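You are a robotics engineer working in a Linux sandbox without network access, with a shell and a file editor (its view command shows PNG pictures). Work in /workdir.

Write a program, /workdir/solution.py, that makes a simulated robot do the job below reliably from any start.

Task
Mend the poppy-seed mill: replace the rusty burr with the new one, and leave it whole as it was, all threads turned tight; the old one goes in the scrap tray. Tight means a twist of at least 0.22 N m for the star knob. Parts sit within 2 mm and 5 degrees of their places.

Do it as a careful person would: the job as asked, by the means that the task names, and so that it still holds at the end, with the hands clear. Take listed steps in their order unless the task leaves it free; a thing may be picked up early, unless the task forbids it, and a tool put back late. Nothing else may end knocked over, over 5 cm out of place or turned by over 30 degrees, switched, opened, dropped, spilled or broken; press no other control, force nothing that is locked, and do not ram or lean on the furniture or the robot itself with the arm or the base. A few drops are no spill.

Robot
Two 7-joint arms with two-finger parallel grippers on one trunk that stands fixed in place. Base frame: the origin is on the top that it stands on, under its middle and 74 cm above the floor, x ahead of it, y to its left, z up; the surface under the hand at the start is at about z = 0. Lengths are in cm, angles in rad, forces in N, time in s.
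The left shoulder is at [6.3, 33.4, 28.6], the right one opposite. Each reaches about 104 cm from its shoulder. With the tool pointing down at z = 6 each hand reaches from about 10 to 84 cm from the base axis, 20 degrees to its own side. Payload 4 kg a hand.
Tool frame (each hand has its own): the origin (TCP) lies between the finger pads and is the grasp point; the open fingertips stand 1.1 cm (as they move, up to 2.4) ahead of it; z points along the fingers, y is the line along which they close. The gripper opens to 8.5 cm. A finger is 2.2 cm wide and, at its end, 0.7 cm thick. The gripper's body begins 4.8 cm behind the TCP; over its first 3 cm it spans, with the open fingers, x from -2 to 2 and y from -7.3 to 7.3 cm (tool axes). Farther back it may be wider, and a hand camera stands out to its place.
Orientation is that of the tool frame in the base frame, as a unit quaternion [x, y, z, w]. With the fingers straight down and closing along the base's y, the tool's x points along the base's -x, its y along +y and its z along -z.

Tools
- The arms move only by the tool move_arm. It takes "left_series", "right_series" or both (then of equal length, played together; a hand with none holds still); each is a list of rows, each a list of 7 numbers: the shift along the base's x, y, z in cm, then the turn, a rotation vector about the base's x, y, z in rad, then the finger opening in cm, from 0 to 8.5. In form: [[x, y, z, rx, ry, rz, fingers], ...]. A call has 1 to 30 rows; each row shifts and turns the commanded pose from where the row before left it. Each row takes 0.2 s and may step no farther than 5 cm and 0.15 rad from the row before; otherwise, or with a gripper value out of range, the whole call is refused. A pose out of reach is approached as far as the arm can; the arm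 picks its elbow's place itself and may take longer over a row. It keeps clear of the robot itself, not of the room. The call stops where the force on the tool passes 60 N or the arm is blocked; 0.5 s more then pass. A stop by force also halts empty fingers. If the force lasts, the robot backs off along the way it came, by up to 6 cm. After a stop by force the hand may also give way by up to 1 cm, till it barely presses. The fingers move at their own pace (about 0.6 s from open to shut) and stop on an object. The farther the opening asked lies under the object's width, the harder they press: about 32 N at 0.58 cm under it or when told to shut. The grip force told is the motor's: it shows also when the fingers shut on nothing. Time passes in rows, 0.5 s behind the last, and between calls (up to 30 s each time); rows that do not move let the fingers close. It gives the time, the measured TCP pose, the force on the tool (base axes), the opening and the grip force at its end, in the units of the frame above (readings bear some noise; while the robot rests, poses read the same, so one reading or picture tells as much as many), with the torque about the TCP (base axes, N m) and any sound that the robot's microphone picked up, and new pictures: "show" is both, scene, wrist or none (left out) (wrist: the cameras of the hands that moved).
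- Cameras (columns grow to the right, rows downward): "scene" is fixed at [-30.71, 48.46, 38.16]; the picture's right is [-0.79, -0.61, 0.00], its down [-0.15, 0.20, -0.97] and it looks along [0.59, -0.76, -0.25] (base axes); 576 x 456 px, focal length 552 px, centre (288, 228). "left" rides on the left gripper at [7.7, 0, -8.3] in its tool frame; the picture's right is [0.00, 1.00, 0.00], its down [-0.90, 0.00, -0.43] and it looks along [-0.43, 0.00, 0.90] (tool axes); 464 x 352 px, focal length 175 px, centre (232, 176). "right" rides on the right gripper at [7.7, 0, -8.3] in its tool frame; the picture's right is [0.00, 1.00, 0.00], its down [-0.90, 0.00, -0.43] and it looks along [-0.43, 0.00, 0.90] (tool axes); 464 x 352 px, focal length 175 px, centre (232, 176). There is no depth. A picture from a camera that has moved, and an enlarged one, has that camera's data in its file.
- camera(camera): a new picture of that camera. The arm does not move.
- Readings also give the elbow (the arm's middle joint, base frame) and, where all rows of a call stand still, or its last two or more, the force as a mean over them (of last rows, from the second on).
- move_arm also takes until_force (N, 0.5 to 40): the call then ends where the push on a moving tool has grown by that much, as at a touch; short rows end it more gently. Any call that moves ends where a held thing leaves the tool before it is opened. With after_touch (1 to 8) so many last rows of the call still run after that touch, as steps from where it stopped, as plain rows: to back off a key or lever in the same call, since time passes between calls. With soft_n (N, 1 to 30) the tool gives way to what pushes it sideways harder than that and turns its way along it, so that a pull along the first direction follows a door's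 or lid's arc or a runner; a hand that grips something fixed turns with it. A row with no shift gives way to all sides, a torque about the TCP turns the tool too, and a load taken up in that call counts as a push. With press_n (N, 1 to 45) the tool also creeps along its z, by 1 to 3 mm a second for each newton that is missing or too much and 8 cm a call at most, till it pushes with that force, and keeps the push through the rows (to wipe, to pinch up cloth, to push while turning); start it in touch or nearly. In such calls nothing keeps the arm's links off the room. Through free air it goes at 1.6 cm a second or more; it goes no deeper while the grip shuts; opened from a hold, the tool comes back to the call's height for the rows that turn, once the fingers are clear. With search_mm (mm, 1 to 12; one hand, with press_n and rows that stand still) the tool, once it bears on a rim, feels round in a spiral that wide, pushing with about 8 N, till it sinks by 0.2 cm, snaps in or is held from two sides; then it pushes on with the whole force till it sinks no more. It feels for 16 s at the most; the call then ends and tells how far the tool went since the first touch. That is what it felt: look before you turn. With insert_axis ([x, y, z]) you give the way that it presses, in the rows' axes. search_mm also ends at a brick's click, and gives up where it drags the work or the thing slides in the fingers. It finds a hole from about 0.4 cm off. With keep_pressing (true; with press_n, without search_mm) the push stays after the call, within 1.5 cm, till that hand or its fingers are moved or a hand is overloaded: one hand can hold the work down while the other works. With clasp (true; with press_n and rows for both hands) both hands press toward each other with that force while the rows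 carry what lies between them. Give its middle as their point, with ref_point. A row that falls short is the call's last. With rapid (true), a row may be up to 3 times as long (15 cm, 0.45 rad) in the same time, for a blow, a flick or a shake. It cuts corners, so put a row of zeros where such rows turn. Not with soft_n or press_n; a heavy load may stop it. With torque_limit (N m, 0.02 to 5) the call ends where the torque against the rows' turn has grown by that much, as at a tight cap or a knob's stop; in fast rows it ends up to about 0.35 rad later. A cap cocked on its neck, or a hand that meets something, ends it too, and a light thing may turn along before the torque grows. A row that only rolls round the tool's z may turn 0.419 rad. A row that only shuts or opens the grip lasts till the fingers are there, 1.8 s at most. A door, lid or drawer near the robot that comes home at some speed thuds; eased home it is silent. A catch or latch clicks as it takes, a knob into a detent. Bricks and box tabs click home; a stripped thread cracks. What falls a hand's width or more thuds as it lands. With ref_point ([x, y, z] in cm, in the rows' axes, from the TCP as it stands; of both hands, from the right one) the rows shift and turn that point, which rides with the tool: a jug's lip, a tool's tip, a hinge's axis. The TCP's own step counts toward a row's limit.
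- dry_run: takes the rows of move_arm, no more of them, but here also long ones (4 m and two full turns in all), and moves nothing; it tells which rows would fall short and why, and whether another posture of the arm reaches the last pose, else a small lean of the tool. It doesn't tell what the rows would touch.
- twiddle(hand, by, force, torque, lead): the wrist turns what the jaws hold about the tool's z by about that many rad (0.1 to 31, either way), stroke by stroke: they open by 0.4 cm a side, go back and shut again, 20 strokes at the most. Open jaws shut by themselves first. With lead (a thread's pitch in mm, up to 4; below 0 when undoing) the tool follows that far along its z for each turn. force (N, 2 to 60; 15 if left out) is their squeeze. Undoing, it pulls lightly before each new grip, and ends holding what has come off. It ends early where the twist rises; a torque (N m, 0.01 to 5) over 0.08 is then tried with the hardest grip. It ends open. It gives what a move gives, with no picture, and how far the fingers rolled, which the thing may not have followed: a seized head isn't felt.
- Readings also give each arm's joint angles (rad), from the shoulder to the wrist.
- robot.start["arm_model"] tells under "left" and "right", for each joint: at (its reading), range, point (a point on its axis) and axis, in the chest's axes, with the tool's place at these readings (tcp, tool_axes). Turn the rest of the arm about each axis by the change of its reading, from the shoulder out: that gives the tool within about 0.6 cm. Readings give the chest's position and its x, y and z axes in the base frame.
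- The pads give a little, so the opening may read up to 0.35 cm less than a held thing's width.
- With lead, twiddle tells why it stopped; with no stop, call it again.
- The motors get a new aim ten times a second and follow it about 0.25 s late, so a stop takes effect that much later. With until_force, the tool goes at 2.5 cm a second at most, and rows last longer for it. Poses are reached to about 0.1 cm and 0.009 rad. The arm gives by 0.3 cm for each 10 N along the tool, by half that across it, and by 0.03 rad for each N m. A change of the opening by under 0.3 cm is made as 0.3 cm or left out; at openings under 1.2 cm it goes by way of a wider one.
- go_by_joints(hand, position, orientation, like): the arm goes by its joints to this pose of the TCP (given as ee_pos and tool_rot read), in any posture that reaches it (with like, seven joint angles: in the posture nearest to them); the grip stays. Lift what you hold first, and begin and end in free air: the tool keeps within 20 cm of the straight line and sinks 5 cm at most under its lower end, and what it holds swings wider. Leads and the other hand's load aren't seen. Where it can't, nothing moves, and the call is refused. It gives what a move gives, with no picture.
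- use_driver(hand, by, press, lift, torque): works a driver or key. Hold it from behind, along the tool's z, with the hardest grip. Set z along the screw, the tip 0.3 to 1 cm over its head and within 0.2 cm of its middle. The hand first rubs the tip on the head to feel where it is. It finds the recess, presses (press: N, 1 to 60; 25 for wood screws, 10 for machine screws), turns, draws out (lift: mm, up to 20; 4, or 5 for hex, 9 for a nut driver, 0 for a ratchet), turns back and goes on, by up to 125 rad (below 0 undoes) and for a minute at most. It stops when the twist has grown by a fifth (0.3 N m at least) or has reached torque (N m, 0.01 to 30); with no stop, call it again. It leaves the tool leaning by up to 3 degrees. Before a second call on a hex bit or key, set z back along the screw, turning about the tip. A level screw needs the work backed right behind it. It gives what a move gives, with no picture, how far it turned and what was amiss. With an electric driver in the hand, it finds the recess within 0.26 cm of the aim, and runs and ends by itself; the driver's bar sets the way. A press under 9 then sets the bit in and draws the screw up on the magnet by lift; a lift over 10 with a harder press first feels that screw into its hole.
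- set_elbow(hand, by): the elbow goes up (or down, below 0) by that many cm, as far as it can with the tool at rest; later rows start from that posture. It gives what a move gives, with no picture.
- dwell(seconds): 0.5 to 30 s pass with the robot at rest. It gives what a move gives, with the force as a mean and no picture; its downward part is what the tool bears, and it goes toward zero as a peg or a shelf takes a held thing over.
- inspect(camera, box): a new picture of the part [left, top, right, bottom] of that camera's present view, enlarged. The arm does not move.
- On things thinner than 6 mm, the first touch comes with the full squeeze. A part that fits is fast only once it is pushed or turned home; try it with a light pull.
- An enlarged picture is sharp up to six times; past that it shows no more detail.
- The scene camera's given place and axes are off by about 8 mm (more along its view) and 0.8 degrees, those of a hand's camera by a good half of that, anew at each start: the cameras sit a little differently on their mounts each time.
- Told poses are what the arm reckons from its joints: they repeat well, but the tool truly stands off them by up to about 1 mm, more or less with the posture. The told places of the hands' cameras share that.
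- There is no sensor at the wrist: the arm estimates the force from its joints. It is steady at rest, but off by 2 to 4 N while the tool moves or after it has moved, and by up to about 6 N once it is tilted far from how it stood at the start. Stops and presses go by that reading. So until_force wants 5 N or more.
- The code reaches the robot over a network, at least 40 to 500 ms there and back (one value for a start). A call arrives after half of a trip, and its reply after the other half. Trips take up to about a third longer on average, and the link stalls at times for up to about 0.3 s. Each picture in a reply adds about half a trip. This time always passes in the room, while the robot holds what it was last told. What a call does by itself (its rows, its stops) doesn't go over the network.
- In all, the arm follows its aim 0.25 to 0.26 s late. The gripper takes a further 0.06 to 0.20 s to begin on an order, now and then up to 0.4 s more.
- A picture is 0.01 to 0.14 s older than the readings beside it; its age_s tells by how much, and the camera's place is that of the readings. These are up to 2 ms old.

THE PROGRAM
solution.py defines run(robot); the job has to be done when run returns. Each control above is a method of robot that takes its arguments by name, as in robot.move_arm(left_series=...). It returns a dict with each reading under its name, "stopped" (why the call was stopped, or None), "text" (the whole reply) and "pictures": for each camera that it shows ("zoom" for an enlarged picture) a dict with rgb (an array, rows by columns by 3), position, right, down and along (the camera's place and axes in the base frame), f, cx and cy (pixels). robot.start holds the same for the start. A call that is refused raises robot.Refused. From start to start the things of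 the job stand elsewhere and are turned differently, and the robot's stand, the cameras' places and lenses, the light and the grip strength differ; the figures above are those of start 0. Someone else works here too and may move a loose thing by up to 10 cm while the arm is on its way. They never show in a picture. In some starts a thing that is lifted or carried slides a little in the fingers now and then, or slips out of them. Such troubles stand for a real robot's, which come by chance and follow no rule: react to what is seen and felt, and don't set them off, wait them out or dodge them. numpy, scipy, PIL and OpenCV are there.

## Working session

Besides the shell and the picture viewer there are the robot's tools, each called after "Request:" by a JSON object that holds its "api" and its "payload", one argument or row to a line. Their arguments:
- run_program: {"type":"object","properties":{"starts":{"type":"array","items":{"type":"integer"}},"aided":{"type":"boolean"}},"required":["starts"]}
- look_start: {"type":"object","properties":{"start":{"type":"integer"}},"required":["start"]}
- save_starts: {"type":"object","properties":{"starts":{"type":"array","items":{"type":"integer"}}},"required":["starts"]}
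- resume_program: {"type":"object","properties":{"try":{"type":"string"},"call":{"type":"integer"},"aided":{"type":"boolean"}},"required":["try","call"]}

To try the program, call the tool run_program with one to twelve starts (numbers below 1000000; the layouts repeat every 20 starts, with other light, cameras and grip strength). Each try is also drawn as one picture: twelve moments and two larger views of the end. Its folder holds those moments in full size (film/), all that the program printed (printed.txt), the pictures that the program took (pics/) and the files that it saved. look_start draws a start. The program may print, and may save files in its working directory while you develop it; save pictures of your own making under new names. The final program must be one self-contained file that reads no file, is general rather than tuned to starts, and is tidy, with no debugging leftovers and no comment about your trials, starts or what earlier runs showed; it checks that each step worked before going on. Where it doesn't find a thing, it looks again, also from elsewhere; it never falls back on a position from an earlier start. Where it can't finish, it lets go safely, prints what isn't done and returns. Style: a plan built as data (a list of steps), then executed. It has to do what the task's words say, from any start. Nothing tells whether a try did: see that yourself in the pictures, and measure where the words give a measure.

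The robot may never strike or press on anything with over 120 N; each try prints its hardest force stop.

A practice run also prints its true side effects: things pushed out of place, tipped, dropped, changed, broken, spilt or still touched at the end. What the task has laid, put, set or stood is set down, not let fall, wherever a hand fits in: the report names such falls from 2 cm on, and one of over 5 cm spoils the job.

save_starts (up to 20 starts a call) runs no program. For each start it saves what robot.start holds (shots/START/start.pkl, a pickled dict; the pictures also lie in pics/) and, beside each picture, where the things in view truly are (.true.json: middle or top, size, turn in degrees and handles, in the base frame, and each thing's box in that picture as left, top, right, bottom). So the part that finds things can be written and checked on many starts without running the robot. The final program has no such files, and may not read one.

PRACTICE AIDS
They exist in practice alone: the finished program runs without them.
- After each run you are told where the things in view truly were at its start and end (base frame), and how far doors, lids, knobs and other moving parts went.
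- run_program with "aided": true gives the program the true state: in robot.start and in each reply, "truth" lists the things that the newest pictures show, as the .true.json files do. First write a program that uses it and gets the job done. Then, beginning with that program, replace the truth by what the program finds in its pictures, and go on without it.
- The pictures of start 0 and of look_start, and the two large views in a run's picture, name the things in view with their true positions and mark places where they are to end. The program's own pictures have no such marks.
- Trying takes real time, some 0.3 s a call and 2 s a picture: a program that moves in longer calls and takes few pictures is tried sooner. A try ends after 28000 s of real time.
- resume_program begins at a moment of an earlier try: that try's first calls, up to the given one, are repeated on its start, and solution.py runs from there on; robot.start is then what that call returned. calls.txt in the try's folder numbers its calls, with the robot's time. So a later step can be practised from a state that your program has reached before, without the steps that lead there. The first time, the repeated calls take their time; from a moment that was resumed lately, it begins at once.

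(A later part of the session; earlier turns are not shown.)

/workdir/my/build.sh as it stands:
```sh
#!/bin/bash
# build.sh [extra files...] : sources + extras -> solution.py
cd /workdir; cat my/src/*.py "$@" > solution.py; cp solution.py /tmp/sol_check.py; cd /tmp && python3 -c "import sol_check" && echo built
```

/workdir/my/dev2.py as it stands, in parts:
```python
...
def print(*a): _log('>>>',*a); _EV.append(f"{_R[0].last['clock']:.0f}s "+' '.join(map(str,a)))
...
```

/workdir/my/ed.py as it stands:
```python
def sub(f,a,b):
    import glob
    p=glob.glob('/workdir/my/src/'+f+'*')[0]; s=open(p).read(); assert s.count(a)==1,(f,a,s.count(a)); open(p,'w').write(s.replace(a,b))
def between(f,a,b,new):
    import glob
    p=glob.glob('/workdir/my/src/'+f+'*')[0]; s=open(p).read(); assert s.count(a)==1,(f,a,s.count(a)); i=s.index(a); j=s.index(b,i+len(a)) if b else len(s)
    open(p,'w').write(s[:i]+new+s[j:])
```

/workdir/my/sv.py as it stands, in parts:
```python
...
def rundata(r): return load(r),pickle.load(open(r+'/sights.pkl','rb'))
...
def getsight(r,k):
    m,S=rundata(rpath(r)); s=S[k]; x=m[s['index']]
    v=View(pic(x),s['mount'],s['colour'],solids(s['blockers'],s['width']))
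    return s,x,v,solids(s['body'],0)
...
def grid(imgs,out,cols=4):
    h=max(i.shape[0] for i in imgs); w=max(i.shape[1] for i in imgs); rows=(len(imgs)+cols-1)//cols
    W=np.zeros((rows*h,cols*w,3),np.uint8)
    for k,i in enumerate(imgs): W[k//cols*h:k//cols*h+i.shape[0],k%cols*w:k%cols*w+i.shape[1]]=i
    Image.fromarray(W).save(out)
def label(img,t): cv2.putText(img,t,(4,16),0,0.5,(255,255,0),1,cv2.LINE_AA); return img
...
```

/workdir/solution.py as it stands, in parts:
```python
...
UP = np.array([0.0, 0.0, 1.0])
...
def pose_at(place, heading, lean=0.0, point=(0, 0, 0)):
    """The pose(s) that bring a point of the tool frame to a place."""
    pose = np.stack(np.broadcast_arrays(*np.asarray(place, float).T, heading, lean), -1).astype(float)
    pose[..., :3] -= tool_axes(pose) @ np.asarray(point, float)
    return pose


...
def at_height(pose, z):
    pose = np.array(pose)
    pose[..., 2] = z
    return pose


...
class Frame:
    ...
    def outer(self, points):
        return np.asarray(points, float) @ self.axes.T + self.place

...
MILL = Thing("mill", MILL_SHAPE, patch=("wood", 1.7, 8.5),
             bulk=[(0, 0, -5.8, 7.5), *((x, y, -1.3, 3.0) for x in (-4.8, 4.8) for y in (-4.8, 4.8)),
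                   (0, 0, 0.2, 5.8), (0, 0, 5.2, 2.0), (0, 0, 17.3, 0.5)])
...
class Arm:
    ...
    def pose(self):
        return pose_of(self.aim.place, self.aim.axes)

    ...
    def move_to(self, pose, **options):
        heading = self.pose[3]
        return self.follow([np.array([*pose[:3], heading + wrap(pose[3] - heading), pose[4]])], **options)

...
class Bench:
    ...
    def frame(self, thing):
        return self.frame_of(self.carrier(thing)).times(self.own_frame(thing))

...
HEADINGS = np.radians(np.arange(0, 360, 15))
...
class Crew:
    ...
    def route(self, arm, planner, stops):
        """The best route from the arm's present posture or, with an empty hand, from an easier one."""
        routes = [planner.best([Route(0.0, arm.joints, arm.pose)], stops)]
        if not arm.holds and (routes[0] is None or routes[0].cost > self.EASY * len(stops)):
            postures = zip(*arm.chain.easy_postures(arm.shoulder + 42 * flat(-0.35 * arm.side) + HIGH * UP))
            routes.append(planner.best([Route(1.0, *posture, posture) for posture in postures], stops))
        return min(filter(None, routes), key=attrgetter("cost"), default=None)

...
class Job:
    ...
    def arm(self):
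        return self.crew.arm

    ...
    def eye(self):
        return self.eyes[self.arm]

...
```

Request:
{"api": "run_program", "payload": {
  "starts": [812,813,814,815,816,817,818,819,820,821,822,823]
}}

```text
start 812: the program ran to its end; ended at 854 s after 252 calls; force stops 0; side effects: none; picture: runs/025_start812/film.png
truly, at the start (base frame, cm): poppy-seed mill base middle [20.2, 3.8, 8.9], turned 97.0 degrees; new burr middle [0.3, -14.2, 1.4], turned 123.0 degrees; hopper with crank middle [18.4, 5.7, 13.0], turned 132.0 degrees; brass collar middle [20.2, 3.8, 16.4], turned 97.0 degrees; star knob middle [20.2, 3.8, 18.2], turned 97.0 degrees; rusty burr middle [20.2, 3.8, 8.6], turned 97.0 degrees; scrap top [13.5, -22.9, 0.4], turned 123.0 degrees
truly, at the end (base frame, cm): poppy-seed mill base middle [20.2, 3.8, 8.9], turned 97.0 degrees; new burr middle [20.2, 3.7, 8.6], turned 36.0 degrees; hopper with crank middle [18.4, 5.6, 13.0], turned 133.0 degrees; brass collar middle [20.2, 3.7, 16.4], turned 98.0 degrees; star knob middle [20.2, 3.8, 18.2], turned -171.0 degrees; rusty burr middle [13.5, -22.9, 1.8], turned 127.0 degrees; scrap top [13.5, -22.9, 0.4], turned 123.0 degrees; blue bung middle [35.7, -46.3, 1.3], turned 135.0 degrees; red airlock cap middle [30.8, -41.4, 0.7], turned 135.0 degrees; red bung middle [40.7, -41.3, 1.3], turned 135.0 degrees; yellow airlock cap middle [35.7, -36.4, 0.7], turned 135.0 degrees; yellow bung middle [45.6, -36.4, 1.3], turned 135.0 degrees; blue airlock cap middle [40.7, -31.5, 0.7], turned 135.0 degrees
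The mill is mended.

start 813: the program ran to its end; ended at 847 s after 252 calls; force stops 0; side effects: none; picture: runs/025_start813/film.png
truly, at the start (base frame, cm): poppy-seed mill base middle [13.9, -12.3, 8.9], turned -103.0 degrees; new burr middle [30.0, -12.1, 1.4], turned 90.0 degrees; hopper with crank middle [14.9, -14.7, 13.0], turned -68.0 degrees; brass collar middle [13.9, -12.3, 16.4], turned -103.0 degrees; star knob middle [13.9, -12.3, 18.2], turned -103.0 degrees; rusty burr middle [13.9, -12.3, 8.6], turned -103.0 degrees; scrap top [25.5, 7.4, 0.4], turned -66.0 degrees; leaflet middle [51.9, -28.7, 13.3], turned -84.0 degrees; scrap tray middle [25.5, 7.4, 1.1], turned -66.0 degrees
truly, at the end (base frame, cm): poppy-seed mill base middle [13.9, -12.3, 8.9], turned -103.0 degrees; new burr middle [13.9, -12.3, 8.6], turned 74.0 degrees; hopper with crank middle [14.9, -14.7, 13.0], turned -68.0 degrees; brass collar middle [13.9, -12.2, 16.4], turned -103.0 degrees; star knob middle [13.9, -12.3, 18.2], turned -131.0 degrees; rusty burr middle [25.7, 7.5, 1.8], turned -103.0 degrees; scrap top [25.5, 7.4, 0.4], turned -66.0 degrees; yeast trial stand middle [25.5, 54.0, 4.9], turned -90.0 degrees; blue bung middle [32.5, 33.0, 1.3], turned -90.0 degrees; leaflet middle [51.9, -28.7, 13.3], turned -84.0 degrees; red bung middle [25.5, 33.0, 1.3], turned -90.0 degrees; yellow bung middle [18.5, 33.0, 1.3], turned -90.0 degrees; red airlock cap middle [32.5, 26.0, 0.7], turned -90.0 degrees; yellow airlock cap middle [25.5, 26.0, 0.7], turned -90.0 degrees
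The mill is mended.

start 814: the program ran to its end; ended at 858 s after 255 calls; force stops 0; side effects: none; picture: runs/025_start814/film.png
truly, at the start (base frame, cm): poppy-seed mill base middle [25.5, 1.0, 8.9], turned -92.0 degrees; new burr middle [26.8, -16.5, 1.4], turned 82.0 degrees; hopper with crank middle [26.9, -1.2, 13.0], turned -57.0 degrees; brass collar middle [25.5, 1.0, 16.4], turned -92.0 degrees; star knob middle [25.5, 1.0, 18.2], turned -92.0 degrees; rusty burr middle [25.5, 1.0, 8.6], turned -92.0 degrees; scrap top [32.4, 17.5, 0.4], turned -88.0 degrees; leaflet middle [59.6, -11.7, 13.3], turned -91.0 degrees; scrap tray middle [32.4, 17.5, 1.1], turned -88.0 degrees; red airlock cap middle [32.5, 41.0, 0.7], turned -90.0 degrees
truly, at the end (base frame, cm): poppy-seed mill base middle [25.5, 1.0, 8.9], turned -92.0 degrees; new burr middle [25.5, 1.0, 8.6], turned 88.0 degrees; hopper with crank middle [27.0, -1.1, 13.0], turned -55.0 degrees; brass collar middle [25.5, 1.1, 16.4], turned -94.0 degrees; star knob middle [25.5, 1.0, 18.2], turned -73.0 degrees; rusty burr middle [32.1, 17.5, 1.8], turned -47.0 degrees; scrap top [32.4, 17.5, 0.4], turned -88.0 degrees; blue bung middle [32.5, 48.0, 1.3], turned -90.0 degrees; red bung middle [25.5, 48.0, 1.3], turned -90.0 degrees; red airlock cap middle [32.5, 41.0, 0.7], turned -90.0 degrees; yellow airlock cap middle [25.5, 41.0, 0.7], turned -90.0 degrees; yellow bung middle [18.5, 48.0, 1.3], turned -90.0 degrees; blue airlock cap middle [18.5, 41.0, 0.7], turned -90.0 degrees
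The mill is mended.

start 815: the program ran to its end; ended at 833 s after 257 calls; force stops 0; side effects: none; picture: runs/025_start815/film.png
truly, at the start (base frame, cm): poppy-seed mill base middle [19.5, -5.6, 8.9], turned -120.0 degrees; new burr middle [41.4, -5.9, 1.4], turned -134.0 degrees; hopper with crank middle [19.7, -8.2, 13.0], turned -85.0 degrees; brass collar middle [19.5, -5.6, 16.4], turned -120.0 degrees; star knob middle [19.5, -5.6, 18.2], turned -120.0 degrees; rusty burr middle [19.4, -5.6, 8.6], turned -120.0 degrees; scrap top [23.1, 16.8, 0.4], turned -93.0 degrees; scrap tray middle [23.1, 16.8, 1.1], turned -93.0 degrees; leaflet middle [61.0, -24.1, 13.3], turned -103.0 degrees
truly, at the end (base frame, cm): poppy-seed mill base middle [19.4, -5.6, 8.9], turned -120.0 degrees; new burr middle [19.5, -5.7, 8.6], turned 179.0 degrees; hopper with crank middle [19.6, -8.2, 13.0], turned -86.0 degrees; brass collar middle [19.5, -5.6, 16.4], turned -121.0 degrees; star knob middle [19.4, -5.6, 18.2], turned -60.0 degrees; rusty burr middle [23.2, 16.8, 1.8], turned -105.0 degrees; scrap top [23.1, 16.8, 0.4], turned -93.0 degrees; red bung middle [30.5, 43.0, 1.3], turned -90.0 degrees; blue bung middle [37.5, 43.0, 1.3], turned -90.0 degrees; yellow bung middle [23.5, 43.0, 1.3], turned -90.0 degrees; yellow airlock cap middle [30.5, 36.0, 0.7], turned -90.0 degrees; red airlock cap middle [37.5, 36.0, 0.7], turned -90.0 degrees; blue airlock cap middle [23.5, 36.0, 0.7], turned -90.0 degrees; yeast trial stand middle [30.5, 64.0, 4.9], turned -90.0 degrees
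The mill is mended.

start 816: the program ran to its end; ended at 825 s after 261 calls; force stops 0; side effects: none; picture: runs/025_start816/film.png
truly, at the start (base frame, cm): poppy-seed mill base middle [32.4, -8.9, 8.9], turned -67.0 degrees; new burr middle [18.9, -27.6, 1.4], turned 171.0 degrees; hopper with crank middle [34.6, -10.3, 13.0], turned -32.0 degrees; brass collar middle [32.4, -8.9, 16.4], turned -67.0 degrees; star knob middle [32.4, -8.9, 18.2], turned -67.0 degrees; rusty burr middle [32.4, -8.9, 8.6], turned -67.0 degrees; scrap top [22.4, 11.4, 0.4], turned -74.0 degrees; leaflet middle [62.8, -23.9, 13.3], turned -82.0 degrees
truly, at the end (base frame, cm): poppy-seed mill base middle [32.4, -8.9, 8.9], turned -67.0 degrees; new burr middle [32.4, -8.9, 8.6], turned 172.0 degrees; hopper with crank middle [34.6, -10.3, 13.0], turned -31.0 degrees; brass collar middle [32.4, -8.9, 16.4], turned -68.0 degrees; star knob middle [32.4, -8.9, 18.2], turned 171.0 degrees; rusty burr middle [22.4, 11.4, 1.8], turned -83.0 degrees; scrap top [22.4, 11.4, 0.4], turned -74.0 degrees; red bung middle [30.5, 38.0, 1.3], turned -90.0 degrees; blue bung middle [37.5, 38.0, 1.3], turned -90.0 degrees; yellow bung middle [23.5, 38.0, 1.3], turned -90.0 degrees; yeast trial stand middle [30.5, 59.0, 4.9], turned -90.0 degrees; yellow airlock cap middle [30.5, 31.0, 0.7], turned -90.0 degrees; red airlock cap middle [37.5, 31.0, 0.7], turned -90.0 degrees; blue airlock cap middle [23.5, 31.0, 0.7], turned -90.0 degrees
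seat the new burr: the new burr has moved
The mill is mended.

start 817: the program ran to its end; ended at 887 s after 262 calls; force stops 0; side effects: none; picture: runs/025_start817/film.png
truly, at the start (base frame, cm): poppy-seed mill base middle [26.9, -13.5, 8.9], turned -107.0 degrees; new burr middle [31.8, -31.4, 1.4], turned -63.0 degrees; hopper with crank middle [27.7, -16.0, 13.0], turned -72.0 degrees; brass collar middle [26.9, -13.5, 16.4], turned -107.0 degrees; star knob middle [26.9, -13.5, 18.2], turned -107.0 degrees; rusty burr middle [26.9, -13.5, 8.6], turned -107.0 degrees; scrap top [24.4, 9.5, 0.4], turned -59.0 degrees; leaflet middle [51.7, -25.8, 13.3], turned -80.0 degrees
truly, at the end (base frame, cm): poppy-seed mill base middle [26.9, -13.5, 8.9], turned -107.0 degrees; new burr middle [26.9, -13.5, 8.6], turned -108.0 degrees; hopper with crank middle [27.7, -16.0, 13.0], turned -72.0 degrees; brass collar middle [26.9, -13.4, 16.4], turned -108.0 degrees; star knob middle [26.9, -13.5, 18.2], turned -178.0 degrees; rusty burr middle [24.6, 9.5, 1.8], turned -136.0 degrees; scrap top [24.4, 9.5, 0.4], turned -59.0 degrees; yeast trial stand middle [25.5, 54.0, 4.9], turned -90.0 degrees; blue bung middle [32.5, 33.0, 1.3], turned -90.0 degrees; red bung middle [25.5, 33.0, 1.3], turned -90.0 degrees; leaflet middle [51.7, -25.8, 13.3], turned -80.0 degrees; yellow bung middle [18.5, 33.0, 1.3], turned -90.0 degrees; red airlock cap middle [32.5, 26.0, 0.7], turned -90.0 degrees
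The mill is mended.

start 818: the program ran to its end; ended at 913 s after 300 calls; force stops 0; side effects: none; picture: runs/025_start818/film.png
truly, at the start (base frame, cm): poppy-seed mill base middle [23.6, -6.0, 8.9], turned -102.0 degrees; new burr middle [7.8, -16.7, 1.4], turned 138.0 degrees; hopper with crank middle [24.7, -8.4, 13.0], turned -67.0 degrees; brass collar middle [23.6, -6.0, 16.4], turned -102.0 degrees; star knob middle [23.6, -6.0, 18.2], turned -102.0 degrees; rusty burr middle [23.6, -6.0, 8.6], turned -102.0 degrees; scrap top [20.0, 14.0, 0.4], turned -86.0 degrees; leaflet middle [47.0, -22.4, 13.3], turned -89.0 degrees; scrap tray middle [20.0, 14.0, 1.1], turned -86.0 degrees
truly, at the end (base frame, cm): poppy-seed mill base middle [23.6, -6.0, 8.9], turned -102.0 degrees; new burr middle [23.6, -6.0, 8.6], turned -162.0 degrees; hopper with crank middle [24.6, -8.3, 13.0], turned -67.0 degrees; brass collar middle [23.6, -5.9, 16.4], turned -112.0 degrees; star knob middle [23.6, -6.0, 18.2], turned -107.0 degrees; rusty burr middle [20.0, 14.0, 1.8], turned -132.0 degrees; scrap top [20.0, 14.0, 0.4], turned -86.0 degrees; blue bung middle [32.5, 43.0, 1.3], turned -90.0 degrees; red bung middle [25.5, 43.0, 1.3], turned -90.0 degrees; red airlock cap middle [32.5, 36.0, 0.7], turned -90.0 degrees; yellow airlock cap middle [25.5, 36.0, 0.7], turned -90.0 degrees; yellow bung middle [18.5, 43.0, 1.3], turned -90.0 degrees; leaflet middle [47.0, -22.4, 13.3], turned -89.0 degrees; blue airlock cap middle [18.5, 36.0, 0.7], turned -90.0 degrees; yeast trial stand middle [25.5, 64.0, 4.9], turned -90.0 degrees
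seat the new burr: it slipped out of the fingers
put the hopper back: it slipped out of the fingers
put the brass collar back: it slipped out of the fingers
The mill is mended.

start 819: the program ran to its end; ended at 869 s after 258 calls; force stops 0; side effects: none; picture: runs/025_start819/film.png
truly, at the start (base frame, cm): poppy-seed mill base middle [22.4, -2.6, 8.9], turned -105.0 degrees; new burr middle [32.8, -20.3, 1.4], turned -18.0 degrees; hopper with crank middle [23.3, -5.0, 13.0], turned -70.0 degrees; brass collar middle [22.4, -2.6, 16.4], turned -105.0 degrees; star knob middle [22.4, -2.6, 18.2], turned -105.0 degrees; rusty burr middle [22.4, -2.6, 8.6], turned -105.0 degrees; scrap top [30.9, 14.8, 0.4], turned -98.0 degrees; leaflet middle [56.8, -17.5, 13.3], turned -84.0 degrees; scrap tray middle [30.9, 14.8, 1.1], turned -98.0 degrees
truly, at the end (base frame, cm): poppy-seed mill base middle [22.4, -2.6, 8.9], turned -105.0 degrees; new burr middle [22.4, -2.6, 8.6], turned 13.0 degrees; hopper with crank middle [23.3, -5.0, 13.0], turned -70.0 degrees; brass collar middle [22.3, -2.5, 16.4], turned -105.0 degrees; star knob middle [22.4, -2.6, 18.2], turned -11.0 degrees; rusty burr middle [31.2, 15.4, 1.8], turned -89.0 degrees; scrap top [31.0, 14.8, 0.4], turned -98.0 degrees; red bung middle [30.5, 43.0, 1.3], turned -90.0 degrees; blue bung middle [37.5, 43.0, 1.3], turned -90.0 degrees; yellow bung middle [23.5, 43.0, 1.3], turned -90.0 degrees; yellow airlock cap middle [30.5, 36.0, 0.7], turned -90.0 degrees; red airlock cap middle [37.5, 36.0, 0.7], turned -90.0 degrees; blue airlock cap middle [23.5, 36.0, 0.7], turned -90.0 degrees; yeast trial stand middle [30.5, 64.0, 4.9], turned -90.0 degrees
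The mill is mended.

start 820: the program ran to its end; ended at 865 s after 253 calls; force stops 0; side effects: none; picture: runs/025_start820/film.png
truly, at the start (base frame, cm): poppy-seed mill base middle [32.5, -15.8, 8.9], turned -94.0 degrees; new burr middle [17.4, -24.9, 1.4], turned -127.0 degrees; hopper with crank middle [33.9, -18.0, 13.0], turned -59.0 degrees; brass collar middle [32.5, -15.8, 16.4], turned -94.0 degrees; star knob middle [32.5, -15.8, 18.2], turned -94.0 degrees; rusty burr middle [32.5, -15.8, 8.6], turned -94.0 degrees; scrap top [23.7, 5.1, 0.4], turned -65.0 degrees; leaflet middle [58.1, -31.1, 13.3], turned -84.0 degrees
truly, at the end (base frame, cm): poppy-seed mill base middle [32.5, -15.8, 8.9], turned -94.0 degrees; new burr middle [32.6, -15.8, 8.6], turned -155.0 degrees; hopper with crank middle [33.9, -18.1, 13.0], turned -59.0 degrees; brass collar middle [32.6, -15.8, 16.4], turned -94.0 degrees; star knob middle [32.5, -15.8, 18.2], turned -170.0 degrees; rusty burr middle [23.9, 5.3, 1.8], turned -109.0 degrees; scrap top [23.7, 5.1, 0.4], turned -65.0 degrees; red bung middle [30.5, 33.0, 1.3], turned -90.0 degrees; yellow bung middle [23.5, 33.0, 1.3], turned -90.0 degrees; leaflet middle [58.1, -31.1, 13.3], turned -84.0 degrees; red airlock cap middle [37.5, 26.0, 0.7], turned -90.0 degrees
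The mill is mended.

start 821: the program ran to its end; ended at 899 s after 247 calls; force stops 0; side effects: none; picture: runs/025_start821/film.png
truly, at the start (base frame, cm): poppy-seed mill base middle [27.3, -9.5, 8.9], turned -125.0 degrees; new burr middle [11.3, -15.8, 1.4], turned 104.0 degrees; hopper with crank middle [27.3, -12.1, 13.0], turned -90.0 degrees; brass collar middle [27.3, -9.5, 16.4], turned -125.0 degrees; star knob middle [27.3, -9.5, 18.2], turned -125.0 degrees; rusty burr middle [27.2, -9.5, 8.6], turned -125.0 degrees; scrap top [31.8, 12.4, 0.4], turned -52.0 degrees
truly, at the end (base frame, cm): poppy-seed mill base middle [27.2, -9.5, 8.9], turned -125.0 degrees; new burr middle [27.3, -9.5, 8.6], turned 174.0 degrees; hopper with crank middle [27.2, -12.1, 13.0], turned -90.0 degrees; brass collar middle [27.2, -9.5, 16.4], turned -126.0 degrees; star knob middle [27.2, -9.5, 18.2], turned -127.0 degrees; rusty burr middle [31.9, 12.3, 1.8], turned -123.0 degrees; scrap top [31.8, 12.4, 0.4], turned -52.0 degrees; leaflet middle [52.7, -38.6, 13.3], turned -84.0 degrees; red airlock cap middle [37.5, 31.0, 0.7], turned -90.0 degrees; blue airlock cap middle [23.5, 31.0, 0.7], turned -90.0 degrees
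The mill is mended.

start 822: the program ran to its end; ended at 887 s after 259 calls; force stops 0; side effects: none; picture: runs/025_start822/film.png
truly, at the start (base frame, cm): poppy-seed mill base middle [16.4, -9.9, 8.9], turned -75.0 degrees; new burr middle [36.6, -8.4, 1.4], turned 106.0 degrees; hopper with crank middle [18.4, -11.6, 13.0], turned -40.0 degrees; brass collar middle [16.4, -9.9, 16.4], turned -75.0 degrees; star knob middle [16.4, -9.9, 18.2], turned -75.0 degrees; rusty burr middle [16.4, -9.9, 8.6], turned -75.0 degrees; scrap top [29.6, 14.0, 0.4], turned -115.0 degrees; scrap tray middle [29.6, 14.0, 1.1], turned -115.0 degrees; leaflet middle [55.4, -21.2, 13.3], turned -90.0 degrees
truly, at the end (base frame, cm): poppy-seed mill base middle [16.4, -9.9, 8.9], turned -75.0 degrees; new burr middle [16.4, -9.9, 8.6], turned 44.0 degrees; hopper with crank middle [18.3, -11.6, 13.0], turned -40.0 degrees; brass collar middle [16.3, -9.9, 16.4], turned -74.0 degrees; star knob middle [16.4, -9.9, 18.2], turned -115.0 degrees; rusty burr middle [29.7, 13.9, 1.8], turned -75.0 degrees; scrap top [29.7, 13.9, 0.4], turned -115.0 degrees; red bung middle [30.5, 38.0, 1.3], turned -90.0 degrees; yellow bung middle [23.5, 38.0, 1.3], turned -90.0 degrees; yeast trial stand middle [30.5, 59.0, 4.9], turned -90.0 degrees; yellow airlock cap middle [30.5, 31.0, 0.7], turned -90.0 degrees; red airlock cap middle [37.5, 31.0, 0.7], turned -90.0 degrees
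put the hopper back: the hopper has moved
The mill is mended.

start 823: the program ran to its end; ended at 828 s after 262 calls; force stops 0; side effects: none; picture: runs/025_start823/film.png
truly, at the start (base frame, cm): poppy-seed mill base middle [37.0, 3.4, 8.9], turned -77.0 degrees; new burr middle [20.8, -23.7, 1.4], turned -132.0 degrees; hopper with crank middle [38.9, 1.7, 13.0], turned -42.0 degrees; brass collar middle [37.0, 3.4, 16.4], turned -77.0 degrees; star knob middle [37.0, 3.4, 18.2], turned -77.0 degrees; rusty burr middle [37.0, 3.4, 8.6], turned -77.0 degrees; scrap top [14.8, 2.5, 0.4], turned -5.0 degrees; leaflet middle [63.2, -22.2, 13.3], turned -94.0 degrees; yellow airlock cap middle [30.5, 36.0, 0.7], turned -90.0 degrees; red airlock cap middle [37.5, 36.0, 0.7], turned -90.0 degrees; blue airlock cap middle [23.5, 36.0, 0.7], turned -90.0 degrees; scrap tray middle [14.8, 2.5, 1.1], turned -5.0 degrees; red bung middle [30.5, 43.0, 1.3], turned -90.0 degrees; blue bung middle [37.5, 43.0, 1.3], turned -90.0 degrees
truly, at the end (base frame, cm): poppy-seed mill base middle [37.0, 3.4, 8.9], turned -77.0 degrees; new burr middle [37.0, 3.4, 8.6], turned -138.0 degrees; hopper with crank middle [38.9, 1.7, 13.0], turned -42.0 degrees; brass collar middle [36.9, 3.5, 16.4], turned -77.0 degrees; star knob middle [37.0, 3.4, 18.2], turned -160.0 degrees; rusty burr middle [14.7, 2.4, 1.8], turned -137.0 degrees; scrap top [14.8, 2.4, 0.4], turned -5.0 degrees; red bung middle [30.5, 43.0, 1.3], turned -90.0 degrees; blue bung middle [37.5, 43.0, 1.3], turned -90.0 degrees; yellow bung middle [23.5, 43.0, 1.3], turned -90.0 degrees; yellow airlock cap middle [30.5, 36.0, 0.7], turned -90.0 degrees; red airlock cap middle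 [37.5, 36.0, 0.7], turned -90.0 degrees; blue airlock cap middle [23.5, 36.0, 0.7], turned -90.0 degrees; yeast trial stand middle [30.5, 64.0, 4.9], turned -90.0 degrees
The mill is mended.
```

View /workdir/runs/025_start818/film.png

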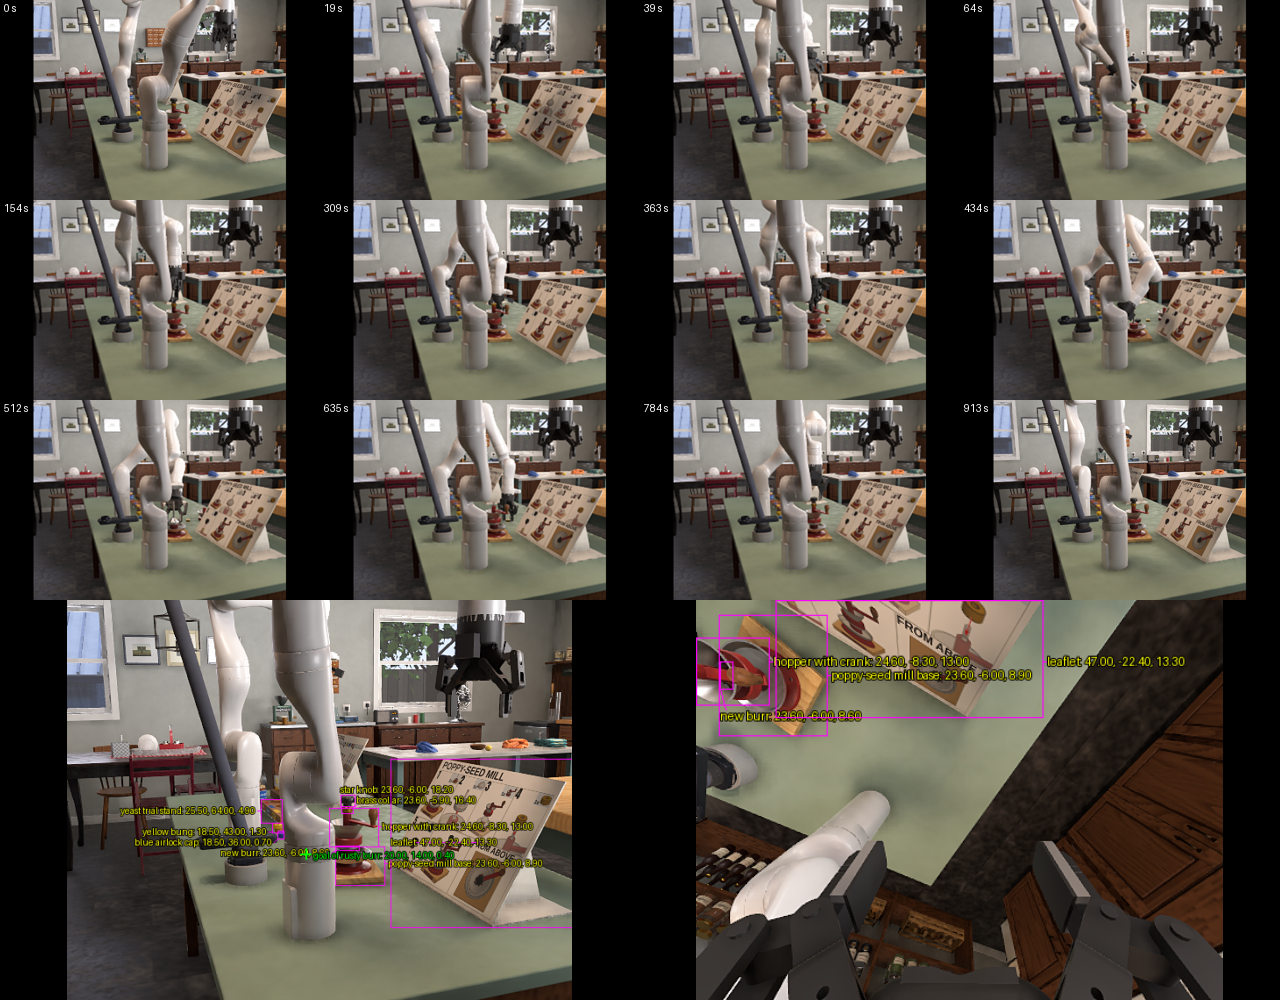

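```bash
cd /workdir; cp solution.py my/old/solution_025.py; cp -r my/src my/old/src_025; grep -h "twiddle" runs/025_start818/calls.txt | tail -4 | cut -c1-400; awk 'length>120 {print FNR": "length}' solution.py
```

```text
53 293.0 s twiddle
290 783.5 s twiddle
291 844.5 s twiddle
292 897.5 s twiddle
672: 121
758: 122
852: 123
1090: 126
1189: 124
1293: 123
1426: 125
1528: 122
1599: 126
```

```bash
cd /workdir; cat > my/t_collar.py <<'E'
import sys; sys.path.insert(0,'/workdir/my')
from sv import *
ims=[]
for r in sorted(glob.glob('/workdir/runs/02[0]_*'))[:3]+sorted(glob.glob('/workdir/runs/023_*'))[:3]:
    if not os.path.exists(r+'/sights.pkl'): continue
    m,S=rundata(r); ks=[k for k,s in enumerate(S) if s['thing']=='brass collar' and s['merit']>.7]
    for k in [ks[i] for i in np.linspace(0,len(ks)-1,3).astype(int)] if ks else []:
        s,x,v,body=getsight(r,k); ims.append(label(cv2.resize(pic(x)['rgb'],None,fx=.66,fy=.66),f"{r[-3:]}:{k} {s['carrier']}"))
grid(ims[:15],'/workdir/my/a.png',5)
E
python3 my/t_collar.py
```

```text
(no output)
```

View /workdir/my/a.png

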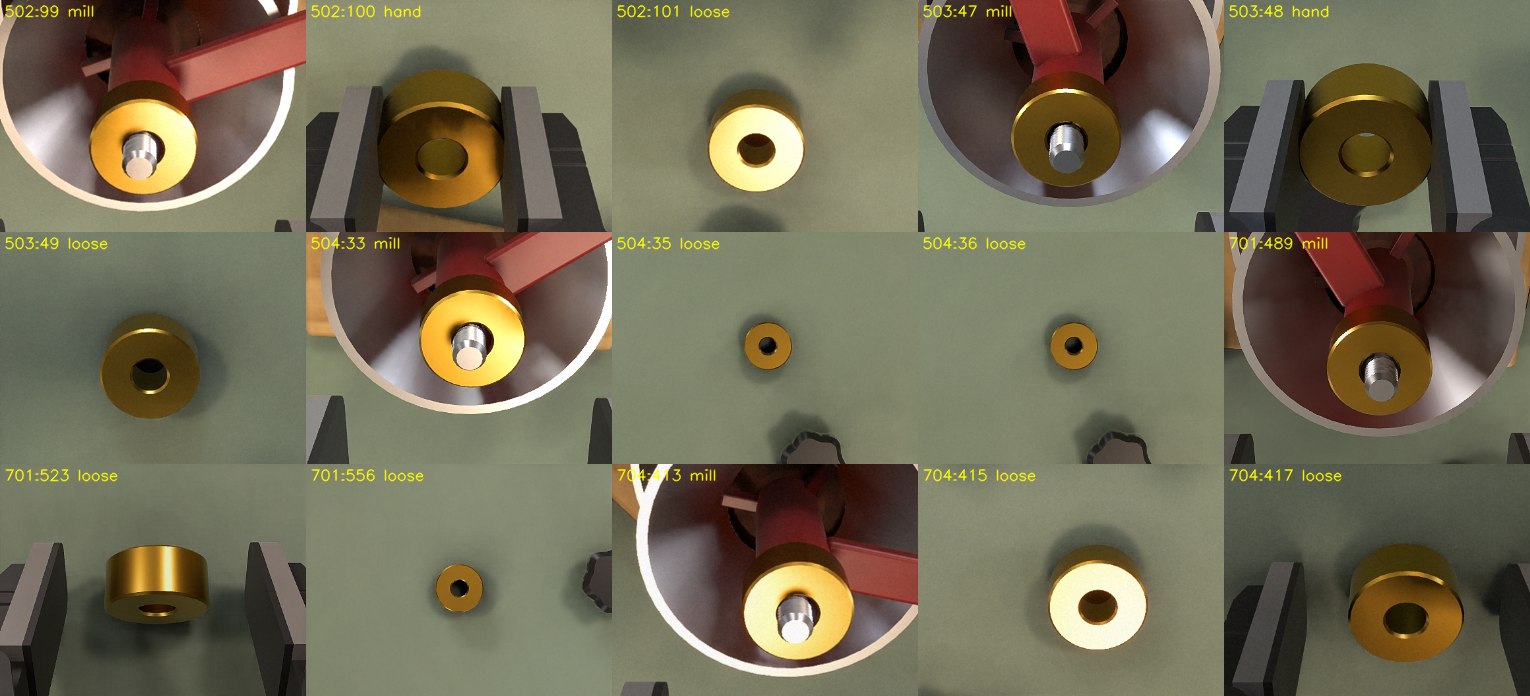

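```bash
cd /workdir; awk 'length>120 {print FNR": "$0}' solution.py; python3 - <<'E'
import ast,re,collections
s=open('solution.py').read(); t=ast.parse(s)
names=set()
for n in ast.walk(t):
    if isinstance(n,(ast.FunctionDef,ast.ClassDef)): names.add(n.name)
    if isinstance(n,ast.Name) and isinstance(n.ctx,ast.Store): names.add(n.id)
    if isinstance(n,ast.Attribute) and isinstance(n.ctx,ast.Store): names.add(n.attr)
    if isinstance(n,ast.alias): names.add(n.asname or n.name)
    if isinstance(n,ast.arg): names.add(n.arg)
c=collections.Counter(re.findall(r'\w+',s)); print('used once:',[n for n in names if c[n]<2])
E
sed -n 1,200p my/fake.py | cut -c1-190 | head -70
```

```text
672:         """The edges of solids that should show: points, their normals in the picture, and their shares of the length."""
758:         return np.arctan(gaps / self.outlier) * self.outlier / self.noise * np.sqrt(self.clear * self.WORTH * self.shares)
852:     cells = np.stack(np.meshgrid(np.arange(-10, 80, step), np.arange(-70, 70, step), [height], indexing="ij"), -1)[:, :, 0]
1090:         corners = middle + (thing.shape.reach * 0.9 + margin) * np.vstack([self.lens.camera.axes.T, -self.lens.camera.axes.T])
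1189:         sighting = (self.sight_held if carrier is self.arm else self.sight_threaded if carrier else self.sight_loose)(thing)
1293:                     offers.append((route.cost / len(stops) + 0.5 * (arm in self.resting) + self.setbacks[arm], arm, stops))
1426:         poses = [pose_at(place * (1, 1, 0) + height * UP, HEADINGS[::2], 0.35, self.eye.offset.place) for height in (38, 48)]
1528:         if not (self.arm.move_to(at_height(pose, self.arm.pose[2])) and self.arm.move_to(pose, pace=0.5, until_force=12)):
1599:         place = self.bench.frame(part).outer(part.shape.middle * UP) if landmark is None else self.bench.frame(landmark).place
used once: []
"""kinematic stand-in for the robot + truth stub for the eye: tests logic and planner on all layouts"""
import sys,glob,pickle,json,time,os
src=''.join(open(f).read() for f in sorted(glob.glob('/workdir/my/src/*.py')))
fn='/tmp/all_%d.py'%os.getpid(); open(fn,'w').write(src); exec(compile(src,fn,'exec'))
class Refused(Exception): pass
class Fake:
    Refused=Refused
    def __init__(s,n,seed=0,drop=None):
        s.start=st=pickle.load(open(f'/workdir/shots/{n}/start.pkl','rb')); T={}
        for c in('scene','left','right'): T.update({t['name']:t for t in json.load(open(f'/workdir/shots/{n}/pics/000_{c}.true.json'))['things']})
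        s.T=T; s.rng=np.random.default_rng(seed); s.drop=drop; s.carried=0
        s.ch={h:Chain(st['arm_model'][h],np.array(st['chest position'])) for h in('left','right')}
        s.q={h:np.array(st[h+'_joint angles']) for h in s.ch}
        s.tool={h:Frame(np.array(st[h+'_ee_pos']),Rotation.from_quat(st[h+'_tool_rot']).as_matrix()) for h in s.ch}
        s.w={h:8.5 for h in s.ch}; s.held=None; s.t=0; s.notes=[]; s.minmargin=9; s.gbj=0; s.used=set()
        fr=lambda t:Frame.at(np.array(t['centre'])*[1,1,0],np.radians(t['yaw']))
        M=fr(T['poppy-seed mill base'])
        tray=fr(T['scrap tray']) if 'scrap tray' in T else Frame.at(np.array(T['scrap']['top'])*[1,1,0],np.radians(T['scrap']['yaw']))
        s.F={MILL:M,TRAY:tray,NEW_BURR:fr(T['new burr'])}
        for p in(OLD_BURR,HOPPER,COLLAR,KNOB): s.F[p]=Frame.at(M.place+p.seat*UP,M.heading+np.radians(35))
        s.hex=s.F[OLD_BURR].heading; s.F[NEW_BURR]=Frame.at(s.F[NEW_BURR].place,s.rng.uniform(0,6)); s.moves=set(); s.tw=0; s.caught=False
        h=np.zeros(ROOM_SHAPE[:2],int); L=T.get('leaflet',dict(centre=[60,-35,0],yaw=90)); d=CELLS-L['centre'][:2]; a=np.radians(L['yaw'])
        h[(abs(d@[np.cos(a),np.sin(a)])<21.5)&(abs(d@[-np.sin(a),np.cos(a)])<10)]=27
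        h[(abs(CELLS[...,0]-25)<8)&(CELLS[...,1]>26)&(CELLS[...,1]<60)]=4
        for c in ((0,0),(6.3,33.4),(6.3,-33.4)): h[np.linalg.norm(CELLS-c,axis=-1)<6]=10
        h[(CELLS[...,0]<-4)|(CELLS[...,0]>72)|(CELLS[...,1]<-58)]=27
        s.tops=h
    def reply(s,stopped=None):
        r={'stopped':stopped}
        for h in s.ch:
            r.update({h+'_joint angles':s.q[h].copy(),h+'_ee_pos':s.tool[h].place,h+'_tool_rot':Rotation.from_matrix(s.tool[h].axes).as_quat(),h+'_ft_torque':[0,0,0],h+'_gripper_width':s.w[h
        return r
    def onsp(s,f): return np.hypot(*(f.place-s.F[MILL].place)[:2])<0.6
    def floor(s,p,f):
        if s.onsp(f):
            if p is KNOB: return 17.8
            if p is NEW_BURR and abs(wrap(f.heading-s.hex,np.pi/3))>0.1 and s.F[p].place[2]>7.3: return 7.55
            return p.seat
        return 0.4 if np.hypot(*(f.place-s.F[TRAY].place)[:2])<4 else 0
    def fingers(s,h,o):
        if s.held and s.held[0]==h:
            if o>0:
                p=s.held[1]; f=s.F[p]; s.held=None; s.w[h]=o; s.notes+=[(p.name[:6],*f.place[:2].round().astype(int).tolist())]*int(f.place[2]<.3 and f.tilt<.1)
                if 0.01<f.tilt<0.9: s.F[p]=Frame.at((*f.place[:2],0),f.heading)
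                elif f.tilt>0.9: s.F[p]=[g for g in toppled(p,f.place,0) if abs(g.tilt-np.radians(82 if p is HOPPER else 90))<.1][3]
            return
        s.w[h]=o
        if o==0:
            c=[(np.linalg.norm(f.outer(p.waist[0]*UP if f.tilt<.3 else p.belt[0]*UP)-s.tool[h].outer((0,0,1.2))),p) for p,f in s.F.items() if isinstance(p,Part)]
            d,p=min(c,key=lambda x:x[0])
            if d<1.5: s.held=(h,p,s.tool[h].inverse().times(s.F[p])); s.w[h]=grip_width(p,s.F[p]); s.used.add(h)
    def setq(s,h,t):
        q,_=s.ch[h].step(s.q[h][None],pose_of(t.place,t.axes)[None]); q=q[0]; m=np.minimum(q-s.ch[h].low,s.ch[h].high-q)
        if m.min()<s.minmargin: s.minmargin=m.min(); s.minj=(h,int(m.argmin())+1,round(s.t))
        s.q[h]=q; s.tool[h]=t
    def move_arm(s,left_series=None,right_series=None,until_force=None,press_n=None,**k):
        h='left' if left_series else 'right'; rows=np.array(left_series or right_series); assert len(rows)<=30; s.t+=1
        if until_force==12 and os.environ.get('MOVE'):
            p=min((p for p in s.F if isinstance(p,Part)),key=lambda p:np.hypot(*(s.F[p].place-s.tool[h].place)[:2])); f=s.F[p]
            if not s.onsp(f) and p not in s.moves:
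                s.moves.add(p); D=ndimage.distance_transform_edt(s.tops==0); best=None
                for _ in range(int(os.environ['MOVE'])):
                    xy=f.place+flat(s.rng.uniform(0,7))*s.rng.uniform(5,10)
                    g=min([D[cell_of(xy)]-1]+[np.hypot(*(xy-g.place)[:2])-q.patch[2]*1.2 for q,g in s.F.items() if q is not p])-p.patch[2]
                    if p is HOPPER: g=min(g,D[cell_of(xy+8.5*flat(f.heading))]-2)
                    if g>2.5 and (best is None or g<best[0]): best=g,xy
                if best: s.F[p]=Frame(best[1],f.axes); s.notes.append(('MOVE',p.name[:6],round(best[0],1)))
        for r in rows:
            assert np.linalg.norm(r[:3])<=5 and np.linalg.norm(r[3:6])<=0.15 and 0<=r[6]<=8.5,r
            s.t+=0.2; s.fingers(h,r[6]); t=s.tool[h].moved(r[:3]-(0.5*UP if press_n else 0),r[3:6]); stop=None
```

```bash
cd /workdir; python3 - <<'E'
import sys; sys.path.insert(0,'my')
from ed import *
sub('50','''"""The edges of solids that should show: points, their normals in the picture, and their shares of the length."""''',
 '''"""The edges of solids that should show: points, normals in the picture, and shares of the length."""''')
sub('52','''        return np.arctan(gaps / self.outlier) * self.outlier / self.noise * np.sqrt(self.clear * self.WORTH * self.shares)
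''','''        weights = np.sqrt(self.clear * self.WORTH * self.shares)
        return np.arctan(gaps / self.outlier) * self.outlier / self.noise * weights
''')
sub('52','''    cells = np.stack(np.meshgrid(np.arange(-10, 80, step), np.arange(-70, 70, step), [height], indexing="ij"), -1)[:, :, 0]
''','''    grid = np.meshgrid(np.arange(-10, 80, step), np.arange(-70, 70, step), [height], indexing="ij")
    cells = np.stack(grid, -1)[:, :, 0]
''')
sub('56','''        corners = middle + (thing.shape.reach * 0.9 + margin) * np.vstack([self.lens.camera.axes.T, -self.lens.camera.axes.T])
''','''        axes = self.lens.camera.axes.T
        corners = middle + (thing.shape.reach * 0.9 + margin) * np.vstack([axes, -axes])
''')
sub('56','''        sighting = (self.sight_held if carrier is self.arm else self.sight_threaded if carrier else self.sight_loose)(thing)
''','''        sighting = {self.arm: self.sight_held, MILL: self.sight_threaded, None: self.sight_loose}[carrier](thing)
''') if False else None
sub('56','''        sighting = (self.sight_held if carrier is self.arm else self.sight_threaded if carrier else self.sight_loose)(thing)
''','''        look = self.sight_held if carrier is self.arm else self.sight_threaded if carrier else self.sight_loose
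        sighting = look(thing)
''')
sub('58','''                    offers.append((route.cost / len(stops) + 0.5 * (arm in self.resting) + self.setbacks[arm], arm, stops))
''','''                    cost = route.cost / len(stops) + 0.5 * (arm in self.resting) + self.setbacks[arm]
                    offers.append((cost, arm, stops))
''')
sub('60','''        poses = [pose_at(place * (1, 1, 0) + height * UP, HEADINGS[::2], 0.35, self.eye.offset.place) for height in (38, 48)]
''','''        poses = [pose_at(place * (1, 1, 0) + height * UP, HEADINGS[::2], 0.35, self.eye.offset.place)
                 for height in (38, 48)]
''')
sub('60','''        if not (self.arm.move_to(at_height(pose, self.arm.pose[2])) and self.arm.move_to(pose, pace=0.5, until_force=12)):
''','''        above = at_height(pose, self.arm.pose[2])
        if not (self.arm.move_to(above) and self.arm.move_to(pose, pace=0.5, until_force=12)):
''')
sub('60','''        place = self.bench.frame(part).outer(part.shape.middle * UP) if landmark is None else self.bench.frame(landmark).place
''','''        place = self.bench.frame(landmark).place if landmark else self.bench.frame(part).outer(part.shape.middle * UP)
''')
E
my/build.sh; awk 'length>120' solution.py | wc -l
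export OMP_NUM_THREADS=1; (for n in 0 1 2 3 4 5 6 7 8 9; do echo $n; done | MOVE=12 timeout 560 xargs -I{} python3 my/fake.py {}:1 > /tmp/f1.txt 2>&1 &  for n in 10 11 12 13 14 15 16 17 18 19; do echo $n; done | MOVE=12 timeout 560 xargs -I{} python3 my/fake.py {}:1 > /tmp/f2.txt 2>&1; wait); cat /tmp/f1.txt /tmp/f2.txt | sed -E "s/\[\('cal.*\)\] \[/[/" | cut -c1-220
```

```text
built
0
0:1 sim 864 cpu 91 gbj 2 margin -0.2 ('left', 4, 314) ['it slipped out of the fingers', "the hopper doesn't stand on the table", 'The mill is mended.']
1:1 sim 810 cpu 54 gbj 0 margin 0.25 ('left', 6, 284) ['it slipped out of the fingers', 'The mill is mended.']
2:1 sim 814 cpu 46 gbj 0 margin 0.11 ('left', 6, 811) ['it slipped out of the fingers', 'The mill is mended.']
3:1 sim 825 cpu 102 gbj 0 margin 0.06 ('left', 6, 820) ['it slipped out of the fingers', "the hopper doesn't stand on the table", 'The mill is mended.']
4:1 sim 851 cpu 42 gbj 3 margin -0.33 ('right', 6, 496) ['it slipped out of the fingers', 'The mill is mended.']
5:1 sim 877 cpu 54 gbj 2 margin -0.46 ('right', 4, 263) ['it slipped out of the fingers', 'The mill is mended.']
6:1 sim 835 cpu 72 gbj 1 margin -0.1 ('left', 5, 416) ['it slipped out of the fingers', 'The mill is mended.']
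7:1 sim 822 cpu 51 gbj 0 margin 0.22 ('left', 6, 435) ['it slipped out of the fingers', 'The mill is mended.']
10:1 sim 818 cpu 36 gbj 1 margin 0.19 ('left', 4, 597) ['it slipped out of the fingers', 'The mill is mended.']
11:1 sim 882 cpu 75 gbj 0 margin 0.17 ('left', 4, 481) ['it slipped out of the fingers', 'The mill is mended.']
12:1 sim 860 cpu 65 gbj 2 margin -0.13 ('left', 4, 848) ['it slipped out of the fingers', 'The mill is mended.']
13:1 sim 807 cpu 76 gbj 0 margin 0.05 ('left', 6, 466) ['it slipped out of the fingers', 'The mill is mended.']
14:1 sim 856 cpu 56 gbj 2 margin -0.91 ('left', 4, 262) ['it slipped out of the fingers', 'The mill is mended.']
15:1 sim 765 cpu 76 gbj 0 margin 0.11 ('left', 6, 761) ['it slipped out of the fingers', 'The mill is mended.']
16:1 sim 808 cpu 45 gbj 1 margin -0.89 ('left', 4, 379) ['it slipped out of the fingers', 'The mill is mended.']
17:1 sim 883 cpu 108 gbj 3 margin -0.93 ('right', 4, 371) ['it slipped out of the fingers', "the hopper doesn't stand on the table", 'The mill is mended.']
```

```bash
cd /workdir; grep -c go_by_joints runs/02[15]_*/calls.txt | sed 's/runs.//;s/.calls.txt//' | tr '\n' ' '; echo; grep -h -B1 " go_b " runs/02[2-4]_*/log.txt | grep -E "move" | awk '{print}' | grep -c . ; grep -h -B1 " go_b " runs/02[2-4]_*/log.txt | grep -E "move" | grep -oE "\-> \[[^]]*\]" | awk -F, '{gsub(/]/,"",$3); if ($3<39) print}' | head -20; grep -h "REFUSED" runs/02[2-4]_*/log.txt | cut -c1-150 | sort | uniq -c | head; grep -h "was stopped" runs/02[2-4]_*/log.txt | cut -c1-130 | sort | uniq -c | sort -rn | head
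```

```text
021_start600:0 021_start601:0 021_start602:0 021_start603:0 021_start604:1 021_start605:1 021_start606:1 021_start607:0 021_start608:0 021_start609:0 021_start610:0 021_start611:1 025_start812:1 025_start813:1 025_start814:1 025_start815:0 025_start816:0 025_start817:0 025_start818:1 025_start819:1 025_start820:0 025_start821:0 025_start822:0 025_start823:0 
110
-> [40.97  6.44  38.36
-> [47.86  12.53  39.98
-> [58.76  9.07  20.51
-> [30.88  -6.91  30.71
-> [32.98  -0.77  40.03
-> [26.99  -8.6  39.87
-> [26.97  -8.56  40.07
-> [29.08  -5.02  40.0
-> [25.7  -0.65  15.82
-> [32.92  -19.09  21.78
-> [32.88  -19.66  23.84
-> [32.66  -19.46  15.04
-> [27.97  -12.04  40.05
-> [32.85  -11.77  15.1
-> [36.68  3.41  40.04
-> [36.16  -7.1  39.96
-> [36.16  -7.2  40.03
-> [32.1  -10.89  14.0
-> [50.19  16.94  19.18
-> [49.78  14.79  40.08
      1 setup trouble the left hand was stopped: it fell short
      1 >>> T: the left hand was stopped: it fell short
```

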